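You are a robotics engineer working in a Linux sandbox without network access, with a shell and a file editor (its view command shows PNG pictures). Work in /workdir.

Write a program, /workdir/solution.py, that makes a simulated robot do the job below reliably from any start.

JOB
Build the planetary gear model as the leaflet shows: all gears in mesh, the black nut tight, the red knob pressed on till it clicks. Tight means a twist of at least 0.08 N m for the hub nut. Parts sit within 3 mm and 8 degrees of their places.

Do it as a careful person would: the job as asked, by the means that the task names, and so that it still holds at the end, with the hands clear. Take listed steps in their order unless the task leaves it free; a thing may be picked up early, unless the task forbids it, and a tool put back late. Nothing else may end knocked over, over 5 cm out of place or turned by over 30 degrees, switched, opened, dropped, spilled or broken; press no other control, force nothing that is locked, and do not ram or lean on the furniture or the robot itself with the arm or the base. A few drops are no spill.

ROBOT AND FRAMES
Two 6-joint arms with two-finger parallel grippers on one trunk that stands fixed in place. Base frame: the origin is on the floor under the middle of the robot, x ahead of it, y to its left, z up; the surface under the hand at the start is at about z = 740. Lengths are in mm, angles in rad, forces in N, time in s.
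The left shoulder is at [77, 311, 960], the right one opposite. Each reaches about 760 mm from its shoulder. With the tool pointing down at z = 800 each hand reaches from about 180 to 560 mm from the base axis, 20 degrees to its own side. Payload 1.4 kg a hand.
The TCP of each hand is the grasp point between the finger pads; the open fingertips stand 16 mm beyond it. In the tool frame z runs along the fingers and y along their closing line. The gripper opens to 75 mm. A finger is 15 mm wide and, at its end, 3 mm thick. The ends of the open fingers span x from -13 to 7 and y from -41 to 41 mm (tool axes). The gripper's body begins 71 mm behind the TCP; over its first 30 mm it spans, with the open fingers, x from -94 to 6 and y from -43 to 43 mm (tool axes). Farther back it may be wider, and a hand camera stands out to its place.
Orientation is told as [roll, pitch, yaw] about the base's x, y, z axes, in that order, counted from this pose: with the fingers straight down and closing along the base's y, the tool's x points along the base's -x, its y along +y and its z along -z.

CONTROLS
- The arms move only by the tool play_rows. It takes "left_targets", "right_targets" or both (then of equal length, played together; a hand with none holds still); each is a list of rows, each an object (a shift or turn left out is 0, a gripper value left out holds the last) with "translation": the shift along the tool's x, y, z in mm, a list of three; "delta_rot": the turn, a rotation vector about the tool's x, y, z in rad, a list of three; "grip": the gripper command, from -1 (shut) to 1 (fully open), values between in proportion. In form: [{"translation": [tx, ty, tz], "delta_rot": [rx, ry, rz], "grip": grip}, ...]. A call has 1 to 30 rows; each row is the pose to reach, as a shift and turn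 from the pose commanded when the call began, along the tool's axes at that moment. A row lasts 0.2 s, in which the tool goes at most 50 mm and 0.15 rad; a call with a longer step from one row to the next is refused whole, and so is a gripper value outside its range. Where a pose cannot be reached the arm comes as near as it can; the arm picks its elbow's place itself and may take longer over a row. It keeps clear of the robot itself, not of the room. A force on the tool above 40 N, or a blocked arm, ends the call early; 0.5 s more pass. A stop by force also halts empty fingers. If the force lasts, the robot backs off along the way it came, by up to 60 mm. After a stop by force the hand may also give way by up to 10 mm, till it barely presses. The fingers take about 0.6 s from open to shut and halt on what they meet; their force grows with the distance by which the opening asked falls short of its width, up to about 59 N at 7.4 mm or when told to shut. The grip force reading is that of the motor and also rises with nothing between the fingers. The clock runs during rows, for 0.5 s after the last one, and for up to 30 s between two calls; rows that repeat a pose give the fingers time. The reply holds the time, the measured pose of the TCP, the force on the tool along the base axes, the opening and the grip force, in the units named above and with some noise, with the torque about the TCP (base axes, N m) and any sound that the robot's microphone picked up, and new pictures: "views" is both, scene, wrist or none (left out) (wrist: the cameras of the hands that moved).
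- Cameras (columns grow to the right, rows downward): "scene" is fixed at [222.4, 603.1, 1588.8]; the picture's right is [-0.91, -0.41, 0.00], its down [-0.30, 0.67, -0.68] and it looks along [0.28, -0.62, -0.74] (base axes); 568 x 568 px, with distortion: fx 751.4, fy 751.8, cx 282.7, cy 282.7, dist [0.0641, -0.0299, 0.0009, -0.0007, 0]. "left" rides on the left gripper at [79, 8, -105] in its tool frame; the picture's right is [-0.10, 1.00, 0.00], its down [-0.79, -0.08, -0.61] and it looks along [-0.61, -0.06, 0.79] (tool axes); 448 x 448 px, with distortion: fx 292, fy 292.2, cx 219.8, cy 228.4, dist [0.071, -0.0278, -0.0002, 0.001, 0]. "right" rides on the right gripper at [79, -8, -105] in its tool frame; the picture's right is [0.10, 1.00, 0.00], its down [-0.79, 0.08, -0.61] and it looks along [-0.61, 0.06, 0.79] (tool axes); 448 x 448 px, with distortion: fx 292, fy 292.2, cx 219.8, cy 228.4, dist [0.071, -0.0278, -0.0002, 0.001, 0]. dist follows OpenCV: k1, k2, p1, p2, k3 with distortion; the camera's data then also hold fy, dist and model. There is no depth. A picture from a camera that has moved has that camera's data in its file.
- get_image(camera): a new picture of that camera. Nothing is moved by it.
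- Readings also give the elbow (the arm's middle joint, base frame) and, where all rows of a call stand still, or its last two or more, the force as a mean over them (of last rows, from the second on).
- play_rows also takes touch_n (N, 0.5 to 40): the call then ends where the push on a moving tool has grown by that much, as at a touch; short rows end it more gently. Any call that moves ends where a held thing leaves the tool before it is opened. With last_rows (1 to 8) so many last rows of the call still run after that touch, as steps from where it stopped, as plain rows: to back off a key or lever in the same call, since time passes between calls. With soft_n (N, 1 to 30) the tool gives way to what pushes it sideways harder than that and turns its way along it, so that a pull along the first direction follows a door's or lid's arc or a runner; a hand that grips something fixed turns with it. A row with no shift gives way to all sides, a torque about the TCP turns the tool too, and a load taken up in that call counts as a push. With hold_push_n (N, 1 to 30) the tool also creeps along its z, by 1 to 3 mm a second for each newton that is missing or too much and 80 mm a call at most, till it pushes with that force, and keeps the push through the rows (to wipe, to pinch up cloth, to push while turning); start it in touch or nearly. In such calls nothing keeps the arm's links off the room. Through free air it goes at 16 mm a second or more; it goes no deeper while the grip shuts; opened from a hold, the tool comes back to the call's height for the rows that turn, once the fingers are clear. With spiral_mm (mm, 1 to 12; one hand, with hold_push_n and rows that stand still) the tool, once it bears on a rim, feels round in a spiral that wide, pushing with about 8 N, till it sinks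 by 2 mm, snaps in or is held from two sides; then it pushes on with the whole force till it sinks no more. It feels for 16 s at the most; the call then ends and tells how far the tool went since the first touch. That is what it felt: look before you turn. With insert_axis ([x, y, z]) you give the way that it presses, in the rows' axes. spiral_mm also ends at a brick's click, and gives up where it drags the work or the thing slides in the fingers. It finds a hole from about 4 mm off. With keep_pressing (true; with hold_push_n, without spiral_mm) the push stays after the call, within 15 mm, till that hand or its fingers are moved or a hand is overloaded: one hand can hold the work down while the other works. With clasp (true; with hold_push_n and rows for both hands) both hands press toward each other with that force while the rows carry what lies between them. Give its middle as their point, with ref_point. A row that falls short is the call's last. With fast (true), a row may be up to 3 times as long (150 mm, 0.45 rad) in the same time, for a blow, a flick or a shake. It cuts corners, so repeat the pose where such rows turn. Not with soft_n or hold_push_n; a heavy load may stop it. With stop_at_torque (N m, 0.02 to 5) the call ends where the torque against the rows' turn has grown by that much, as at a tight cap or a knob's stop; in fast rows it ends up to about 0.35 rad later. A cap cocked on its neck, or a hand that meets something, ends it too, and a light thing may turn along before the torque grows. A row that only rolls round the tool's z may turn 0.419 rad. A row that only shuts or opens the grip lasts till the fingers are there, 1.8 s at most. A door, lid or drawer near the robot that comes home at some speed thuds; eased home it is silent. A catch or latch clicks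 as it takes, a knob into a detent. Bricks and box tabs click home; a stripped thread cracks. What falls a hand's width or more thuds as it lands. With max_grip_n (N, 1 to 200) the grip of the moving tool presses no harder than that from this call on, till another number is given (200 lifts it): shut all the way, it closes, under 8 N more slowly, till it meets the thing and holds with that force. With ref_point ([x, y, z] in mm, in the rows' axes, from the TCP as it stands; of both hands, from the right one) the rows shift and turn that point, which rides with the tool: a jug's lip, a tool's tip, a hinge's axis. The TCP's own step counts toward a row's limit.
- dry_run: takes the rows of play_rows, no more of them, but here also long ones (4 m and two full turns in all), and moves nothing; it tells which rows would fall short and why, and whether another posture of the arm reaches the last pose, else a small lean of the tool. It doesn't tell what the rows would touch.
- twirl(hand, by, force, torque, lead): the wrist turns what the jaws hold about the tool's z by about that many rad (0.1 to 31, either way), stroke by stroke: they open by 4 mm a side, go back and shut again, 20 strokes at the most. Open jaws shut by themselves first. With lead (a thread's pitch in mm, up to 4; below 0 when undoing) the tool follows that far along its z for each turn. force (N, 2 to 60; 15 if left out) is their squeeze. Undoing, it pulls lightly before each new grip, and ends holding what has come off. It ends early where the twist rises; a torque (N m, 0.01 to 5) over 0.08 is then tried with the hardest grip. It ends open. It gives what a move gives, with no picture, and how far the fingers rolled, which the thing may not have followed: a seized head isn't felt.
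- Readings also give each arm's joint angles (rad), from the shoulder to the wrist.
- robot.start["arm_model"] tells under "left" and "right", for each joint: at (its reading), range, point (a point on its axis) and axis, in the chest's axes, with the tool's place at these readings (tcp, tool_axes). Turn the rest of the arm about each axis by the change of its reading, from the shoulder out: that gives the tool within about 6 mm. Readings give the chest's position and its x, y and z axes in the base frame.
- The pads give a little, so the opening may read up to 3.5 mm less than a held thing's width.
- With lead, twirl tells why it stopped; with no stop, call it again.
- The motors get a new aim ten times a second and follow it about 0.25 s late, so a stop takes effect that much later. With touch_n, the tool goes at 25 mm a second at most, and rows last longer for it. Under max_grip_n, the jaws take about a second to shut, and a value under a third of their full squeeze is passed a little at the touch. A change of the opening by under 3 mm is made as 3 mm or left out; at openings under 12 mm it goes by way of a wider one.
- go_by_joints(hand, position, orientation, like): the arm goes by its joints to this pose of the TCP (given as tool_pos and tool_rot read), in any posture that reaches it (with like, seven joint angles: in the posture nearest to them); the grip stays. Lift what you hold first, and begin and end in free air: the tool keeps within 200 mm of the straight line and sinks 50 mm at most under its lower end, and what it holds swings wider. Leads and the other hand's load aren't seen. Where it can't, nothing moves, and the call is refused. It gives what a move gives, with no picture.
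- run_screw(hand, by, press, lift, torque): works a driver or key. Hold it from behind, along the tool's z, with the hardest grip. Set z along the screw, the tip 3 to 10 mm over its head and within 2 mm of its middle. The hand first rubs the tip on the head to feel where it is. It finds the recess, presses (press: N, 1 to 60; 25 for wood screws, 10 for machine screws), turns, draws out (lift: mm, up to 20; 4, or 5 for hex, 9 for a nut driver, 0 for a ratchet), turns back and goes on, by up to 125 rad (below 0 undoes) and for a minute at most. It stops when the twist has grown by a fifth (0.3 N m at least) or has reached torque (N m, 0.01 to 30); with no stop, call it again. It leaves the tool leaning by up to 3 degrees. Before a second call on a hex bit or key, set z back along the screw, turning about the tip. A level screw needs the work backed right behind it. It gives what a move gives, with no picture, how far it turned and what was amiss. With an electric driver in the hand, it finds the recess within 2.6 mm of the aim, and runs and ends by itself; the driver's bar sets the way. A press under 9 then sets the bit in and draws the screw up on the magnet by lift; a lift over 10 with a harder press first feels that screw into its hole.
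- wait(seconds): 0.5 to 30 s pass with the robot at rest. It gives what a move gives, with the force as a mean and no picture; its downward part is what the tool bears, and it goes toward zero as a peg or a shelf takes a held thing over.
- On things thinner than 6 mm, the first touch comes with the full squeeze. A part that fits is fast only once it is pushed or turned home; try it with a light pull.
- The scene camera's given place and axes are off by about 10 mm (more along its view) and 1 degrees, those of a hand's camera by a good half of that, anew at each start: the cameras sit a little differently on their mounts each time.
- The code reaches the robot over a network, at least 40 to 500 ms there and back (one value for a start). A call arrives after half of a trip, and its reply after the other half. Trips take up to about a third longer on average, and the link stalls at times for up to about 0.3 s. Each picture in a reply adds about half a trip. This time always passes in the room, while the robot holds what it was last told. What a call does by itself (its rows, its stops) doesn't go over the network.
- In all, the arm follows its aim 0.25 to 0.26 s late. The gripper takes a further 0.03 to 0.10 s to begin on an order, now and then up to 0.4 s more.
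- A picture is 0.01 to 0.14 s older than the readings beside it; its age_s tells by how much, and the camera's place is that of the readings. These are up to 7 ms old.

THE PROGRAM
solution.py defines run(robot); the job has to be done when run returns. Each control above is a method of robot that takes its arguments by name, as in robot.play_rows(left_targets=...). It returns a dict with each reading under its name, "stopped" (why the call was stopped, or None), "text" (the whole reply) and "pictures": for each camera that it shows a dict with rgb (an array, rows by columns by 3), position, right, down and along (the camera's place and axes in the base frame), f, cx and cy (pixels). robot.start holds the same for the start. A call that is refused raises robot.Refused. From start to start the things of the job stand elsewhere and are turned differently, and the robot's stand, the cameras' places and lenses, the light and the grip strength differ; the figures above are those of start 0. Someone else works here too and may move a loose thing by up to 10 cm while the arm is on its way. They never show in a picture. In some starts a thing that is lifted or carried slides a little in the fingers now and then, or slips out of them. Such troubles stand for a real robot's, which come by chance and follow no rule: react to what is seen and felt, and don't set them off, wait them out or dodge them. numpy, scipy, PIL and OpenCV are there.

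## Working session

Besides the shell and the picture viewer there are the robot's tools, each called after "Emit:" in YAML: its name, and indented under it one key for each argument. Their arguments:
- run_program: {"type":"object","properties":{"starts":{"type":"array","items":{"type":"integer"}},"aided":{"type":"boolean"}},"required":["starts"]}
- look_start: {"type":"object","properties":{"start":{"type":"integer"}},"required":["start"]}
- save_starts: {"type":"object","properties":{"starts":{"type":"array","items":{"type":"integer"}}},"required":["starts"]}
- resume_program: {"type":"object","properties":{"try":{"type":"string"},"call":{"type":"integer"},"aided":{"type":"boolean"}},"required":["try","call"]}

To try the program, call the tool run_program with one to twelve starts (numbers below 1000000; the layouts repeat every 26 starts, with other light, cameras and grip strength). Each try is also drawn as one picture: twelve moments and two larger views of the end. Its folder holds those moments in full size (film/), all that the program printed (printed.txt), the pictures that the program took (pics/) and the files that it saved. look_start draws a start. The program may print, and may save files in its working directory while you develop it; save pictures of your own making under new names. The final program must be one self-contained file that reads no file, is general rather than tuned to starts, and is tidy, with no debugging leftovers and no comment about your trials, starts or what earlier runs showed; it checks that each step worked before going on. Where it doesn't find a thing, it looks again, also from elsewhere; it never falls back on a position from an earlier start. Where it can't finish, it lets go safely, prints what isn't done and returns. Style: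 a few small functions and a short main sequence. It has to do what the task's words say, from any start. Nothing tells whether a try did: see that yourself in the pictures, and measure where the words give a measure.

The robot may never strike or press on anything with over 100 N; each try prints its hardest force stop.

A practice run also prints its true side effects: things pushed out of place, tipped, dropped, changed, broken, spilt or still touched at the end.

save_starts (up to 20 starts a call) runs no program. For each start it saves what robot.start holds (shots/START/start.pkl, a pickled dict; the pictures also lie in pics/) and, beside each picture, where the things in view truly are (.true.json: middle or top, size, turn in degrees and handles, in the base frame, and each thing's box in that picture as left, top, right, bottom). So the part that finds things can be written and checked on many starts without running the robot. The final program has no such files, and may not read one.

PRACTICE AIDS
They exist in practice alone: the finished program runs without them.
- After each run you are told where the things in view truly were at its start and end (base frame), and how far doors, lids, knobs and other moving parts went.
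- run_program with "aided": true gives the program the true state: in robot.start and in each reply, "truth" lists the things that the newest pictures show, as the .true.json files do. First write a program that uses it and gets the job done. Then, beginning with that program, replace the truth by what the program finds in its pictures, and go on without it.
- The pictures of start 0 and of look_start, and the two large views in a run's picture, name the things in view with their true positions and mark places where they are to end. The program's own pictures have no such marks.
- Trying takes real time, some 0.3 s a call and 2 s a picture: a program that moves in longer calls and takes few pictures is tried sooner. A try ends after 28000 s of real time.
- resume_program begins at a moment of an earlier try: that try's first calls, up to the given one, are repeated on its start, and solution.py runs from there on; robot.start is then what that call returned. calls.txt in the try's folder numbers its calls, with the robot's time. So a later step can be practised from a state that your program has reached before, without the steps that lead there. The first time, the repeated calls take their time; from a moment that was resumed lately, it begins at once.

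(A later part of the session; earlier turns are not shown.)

View /workdir/view/s160.png

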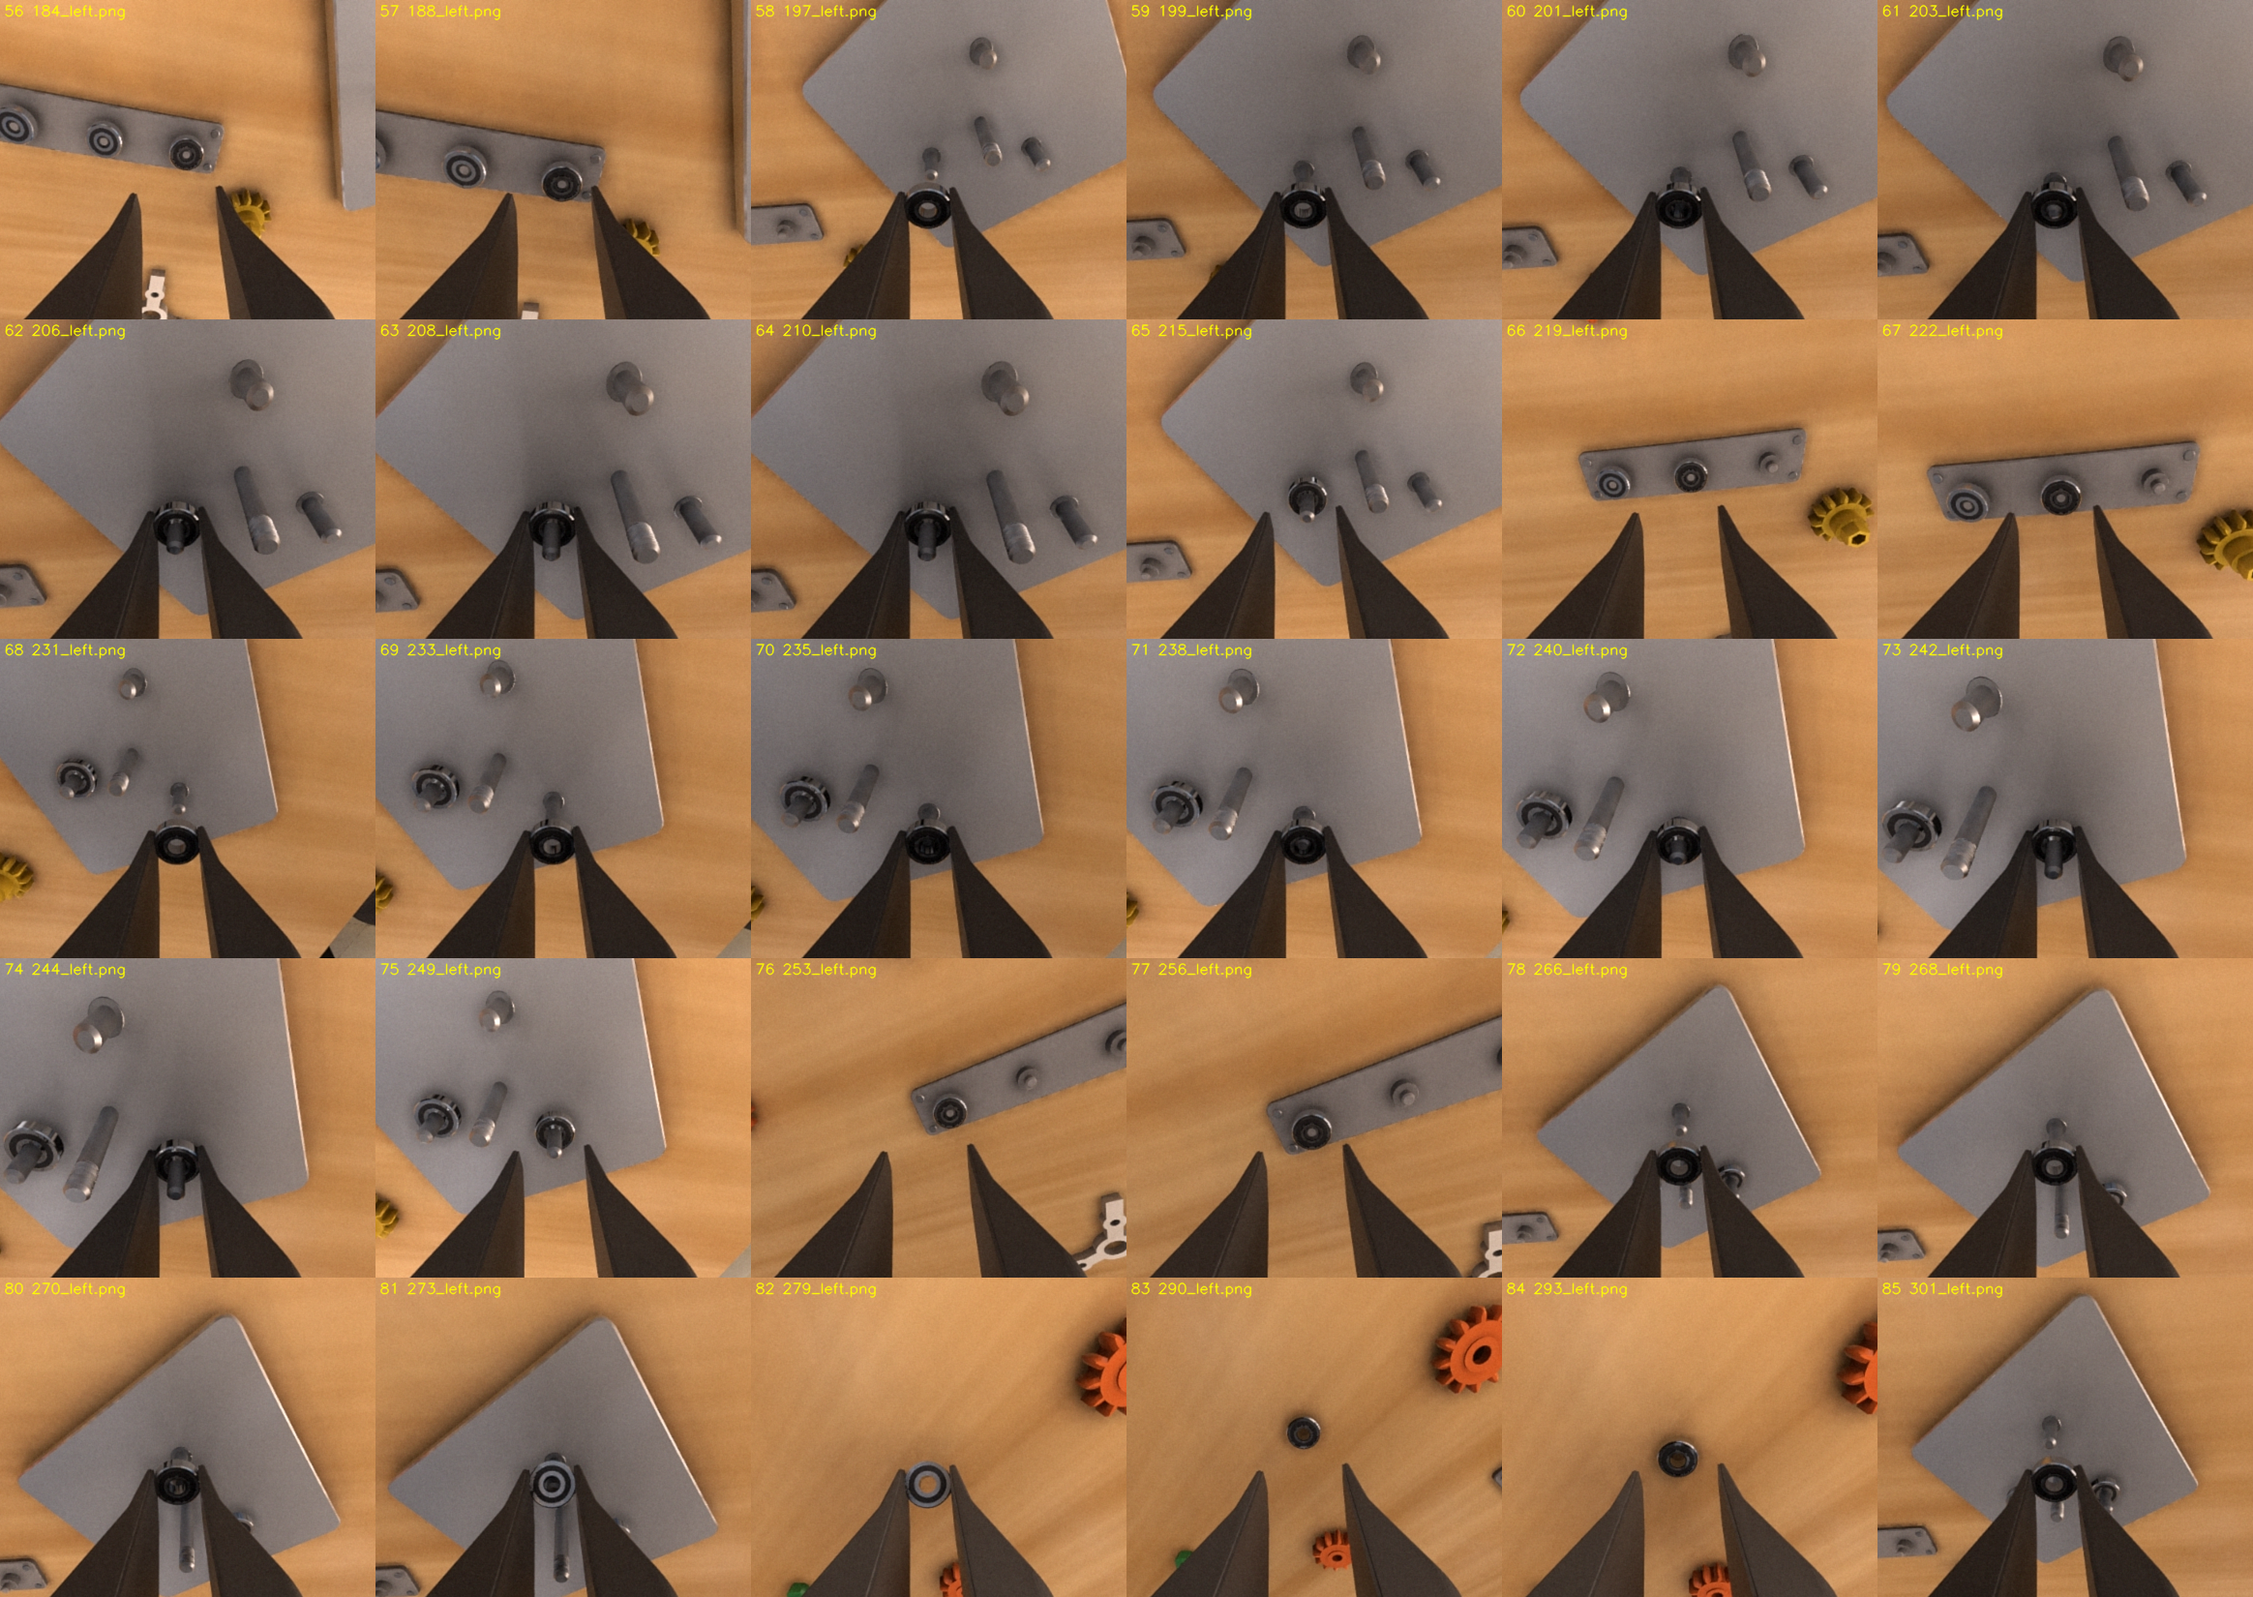

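```bash
cd /workdir; cat > solution.py <<'E'
def run(robot):
    def tell(tag, reply):
        truth = robot.get_image(camera='right')['truth']
        print(tag, 'torque z', reply['right_torque'][2], 'opening', reply['right_opening'], 'tool yaw', reply['right_tool_rot'][2],
              [(t['name'], t['yaw'], t['tilt'], t['foot_top_z']) for t in truth if t['name'] in ('hub nut', 'gear base', 'crank arm', 'crank knob')])
    tell('at stop', robot.start)
    if robot.start['right_opening'] < 28 and robot.start['right_tool_pos'][2] < 830:
        for i in range(4):
            tell('on', robot.play_rows(right_targets=[{'delta_rot': [0, 0, 0.02]}] * 2))
        tell('open', robot.play_rows(right_targets=[{'grip': 0.2}] * 3))
E
```

```text
(no output)
```

Emit:
resume_program:
  try: "046_start171"
  call: 812
  aided: true

```text
start 171: the program ran to its end; ended at 1748 s after 11 calls; force stops 0; side effects: none; picture: runs/047_start171/film.png
truly, at the start (base frame, mm): gear base middle [330.0, 13.0, 772.0], turned -133.0 degrees; ball bearing middle [460.0, 312.0, 755.0], turned -90.0 degrees; planet gear middle [349.0, 341.0, 748.0], turned -35.0 degrees; ball bearing middle [460.0, 260.0, 755.0], turned -90.0 degrees; planet gear middle [768.0, 349.0, 748.0], turned 148.0 degrees; ball bearing middle [460.0, 208.0, 755.0], turned -90.0 degrees; planet gear middle [303.0, 184.0, 748.0], turned -161.0 degrees; sun gear middle [625.0, 376.0, 758.0], turned -161.0 degrees; ring gear middle [646.0, -175.0, 747.0], turned -1.0 degrees; three-armed keeper middle [581.0, 221.0, 744.0], turned 99.0 degrees; crank arm middle [381.0, -135.0, 750.0], turned -169.0 degrees; hub nut middle [551.0, -49.0, 747.0], turned 133.0 degrees; crank knob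 middle [525.0, -224.0, 749.0], turned -174.0 degrees
truly, at the end (base frame, mm): gear base middle [390.0, -380.0, 772.0], turned 180.0 degrees; ball bearing middle [359.0, -362.0, 758.0], turned 165.0 degrees; planet gear middle [421.0, -361.0, 763.0], turned -172.0 degrees; ball bearing middle [421.0, -361.0, 758.0], turned -136.0 degrees; planet gear middle [359.0, -362.0, 763.0], turned 9.0 degrees; ball bearing middle [390.0, -415.0, 758.0], turned 165.0 degrees; planet gear middle [390.0, -416.0, 763.0], turned 39.0 degrees; sun gear middle [390.0, -380.0, 772.0], turned 110.0 degrees; ring gear middle [390.0, -380.0, 761.0], turned -26.0 degrees; three-armed keeper middle [402.0, -373.0, 775.0], turned -61.0 degrees; crank arm middle [367.0, -376.0, 790.0], turned 170.0 degrees; hub nut middle [390.0, -380.0, 799.0], turned 88.0 degrees; crank knob middle [525.0, -224.0, 749.0], turned -174.0 degrees
at stop torque z 0.32 opening 26.5 tool yaw 0.602 [('gear base', 180.0, 0, [740.0, 804.0]), ('crank arm', 170.0, 3, [778.0, 802.0]), ('hub nut', 87.0, 0, [792.0, 807.0]), ('crank knob', -174.0, 90, [740.0, 758.0])]
on torque z 0.27 opening 26.3 tool yaw 0.573 [('gear base', 180.0, 0, [740.0, 804.0]), ('crank arm', 170.0, 3, [778.0, 802.0]), ('hub nut', 87.0, 0, [792.0, 807.0]), ('crank knob', -174.0, 90, [740.0, 758.0])]
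on torque z 0.23 opening 26.3 tool yaw 0.553 [('gear base', 180.0, 0, [740.0, 804.0]), ('crank arm', 170.0, 3, [778.0, 802.0]), ('hub nut', 87.0, 0, [792.0, 807.0]), ('crank knob', -174.0, 90, [740.0, 758.0])]
on torque z 0.25 opening 26.0 tool yaw 0.524 [('gear base', 180.0, 0, [740.0, 804.0]), ('crank arm', 170.0, 3, [778.0, 802.0]), ('hub nut', 87.0, 0, [792.0, 807.0]), ('crank knob', -174.0, 90, [740.0, 758.0])]
on torque z 0.29 opening 26.0 tool yaw 0.511 [('gear base', 180.0, 0, [740.0, 804.0]), ('crank arm', 170.0, 3, [778.0, 802.0]), ('hub nut', 87.0, 0, [792.0, 807.0]), ('crank knob', -174.0, 90, [740.0, 758.0])]
open torque z 0.07 opening 45.0 tool yaw 0.487 [('gear base', 180.0, 0, [740.0, 804.0]), ('crank arm', 170.0, 3, [778.0, 802.0]), ('hub nut', 88.0, 0, [792.0, 807.0]), ('crank knob', -174.0, 90, [740.0, 758.0])]
```

Emit:
resume_program:
  try: "046_start161"
  call: 798
  aided: true

```text
start 161: the program ran to its end; ended at 1759 s after 1 calls; force stops 0; side effects: none; picture: runs/048_start161/film.png
truly, at the start (base frame, mm): gear base middle [388.0, -272.0, 772.0], turned 85.0 degrees; ball bearing middle [460.0, 162.0, 755.0], turned -90.0 degrees; planet gear middle [366.0, 120.0, 748.0], turned -129.0 degrees; ball bearing middle [460.0, 110.0, 755.0], turned -90.0 degrees; planet gear middle [411.0, 230.0, 748.0], turned -111.0 degrees; ball bearing middle [460.0, 58.0, 755.0], turned -90.0 degrees; planet gear middle [390.0, -134.0, 748.0], turned -164.0 degrees; sun gear middle [284.0, 87.0, 758.0], turned 94.0 degrees; ring gear middle [708.0, -388.0, 747.0], turned 29.0 degrees; three-armed keeper middle [612.0, 133.0, 744.0], turned 105.0 degrees; crank arm middle [535.0, -126.0, 750.0], turned 179.0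 degrees; hub nut middle [440.0, -386.0, 747.0], turned -98.0 degrees; crank knob middle [555.0, -172.0, 749.0], turned -110.0 degrees
truly, at the end (base frame, mm): gear base middle [388.0, -272.0, 772.0], turned 85.0 degrees; ball bearing middle [409.0, -242.0, 758.0], turned 175.0 degrees; planet gear middle [403.0, -305.0, 763.0], turned -145.0 degrees; ball bearing middle [403.0, -305.0, 758.0], turned -169.0 degrees; planet gear middle [409.0, -242.0, 763.0], turned -175.0 degrees; ball bearing middle [352.0, -269.0, 758.0], turned -35.0 degrees; planet gear middle [352.0, -269.0, 763.0], turned -174.0 degrees; sun gear middle [388.0, -272.0, 772.0], turned 44.0 degrees; ring gear middle [388.0, -272.0, 761.0], turned 19.0 degrees; three-armed keeper middle [375.0, -271.0, 775.0], turned 84.0 degrees; crank arm middle [365.0, -265.0, 791.0], turned 164.0 degrees; hub nut middle [388.0, -272.0, 799.0], turned -44.0 degrees; crank knob middle [338.0, -257.0, 804.0], turned -62.0 degrees
at stop torque z 0.0 opening 27.9 tool yaw 0.283 [('gear base', 85.0, 0, [740.0, 804.0]), ('crank arm', 164.0, 3, [780.0, 802.0]), ('hub nut', -44.0, 0, [792.0, 807.0]), ('crank knob', -62.0, 3, [790.0, 817.0])]
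```

```bash
cd /workdir; cp dev/solution_046.py solution.py; md5sum solution.py runs/046_start171/solution.py
```

```text
c74f6f4d7079a7032a087a197e8f382a  solution.py
c74f6f4d7079a7032a087a197e8f382a  runs/046_start171/solution.py
```

```bash
cd /workdir; cat > dev/t42.py <<'E'
import glob,cv2,numpy as np
def sheet(run,a,b,crop,size,cols):
    fs=sorted(glob.glob(f'/workdir/runs/046_start{run}/pics/*.png'))[a:b]; ims=[]
    for i,f in enumerate(fs):
        im=cv2.resize(cv2.imread(f)[crop],(size,size),interpolation=cv2.INTER_AREA); cv2.putText(im,f'{run}:{a+i}',(2,12),0,0.4,(0,255,255),1); ims.append(im)
    return np.vstack([np.hstack(ims[i:i+cols]) for i in range(0,len(ims),cols)])
c=np.s_[160:270,160:270]
cv2.imwrite('view/a.png',np.vstack([sheet(161,42,98,c,100,14),sheet(163,54,110,c,100,14)]))
cv2.imwrite('view/b.png',sheet(171,132,167,np.s_[0:340,54:394],200,7))
E
python dev/t42.py
```

```text
(no output)
```

View /workdir/view/a.png

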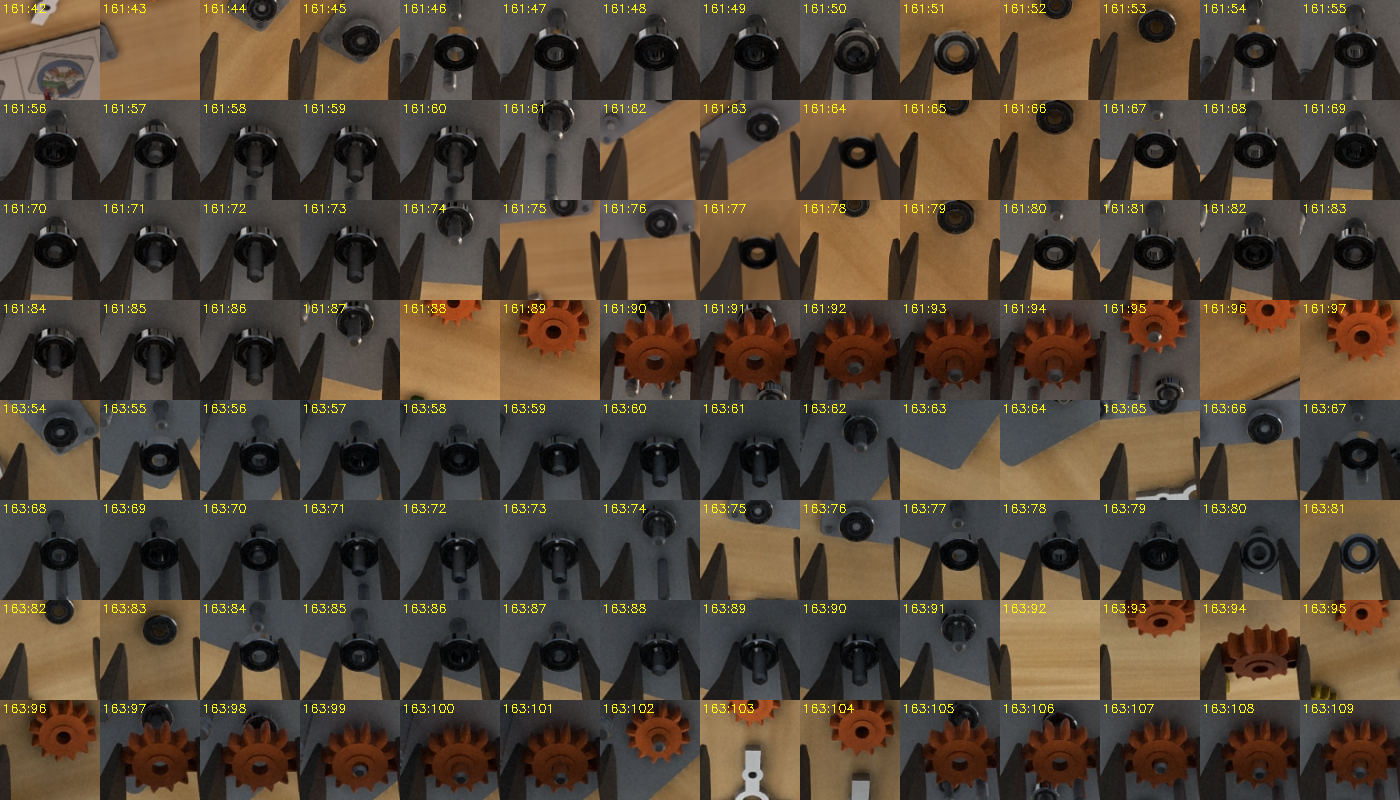

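View /workdir/view/b.png

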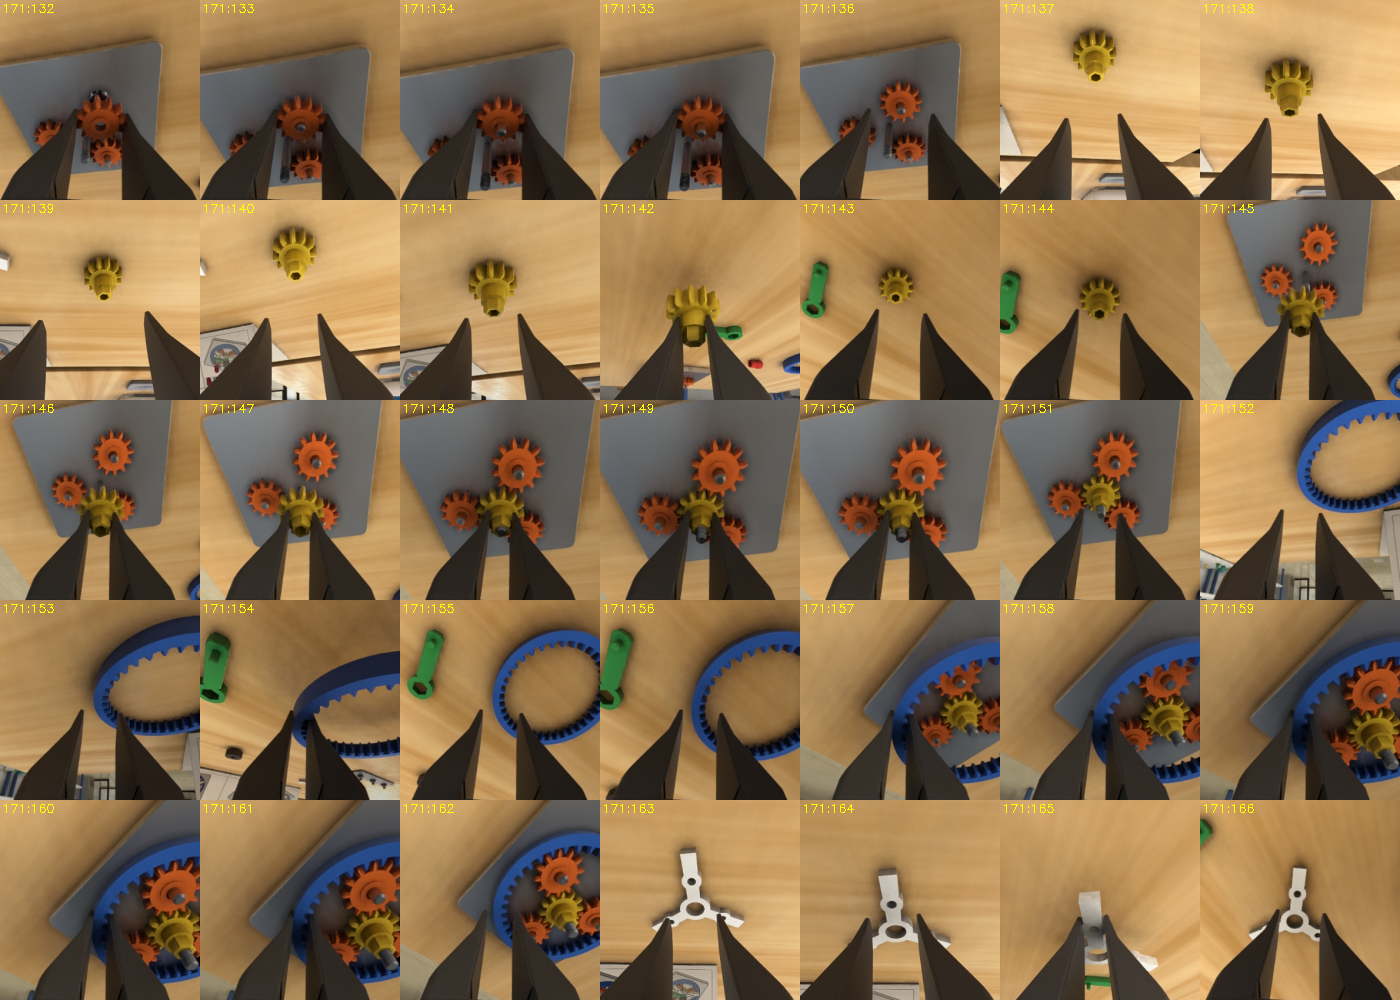

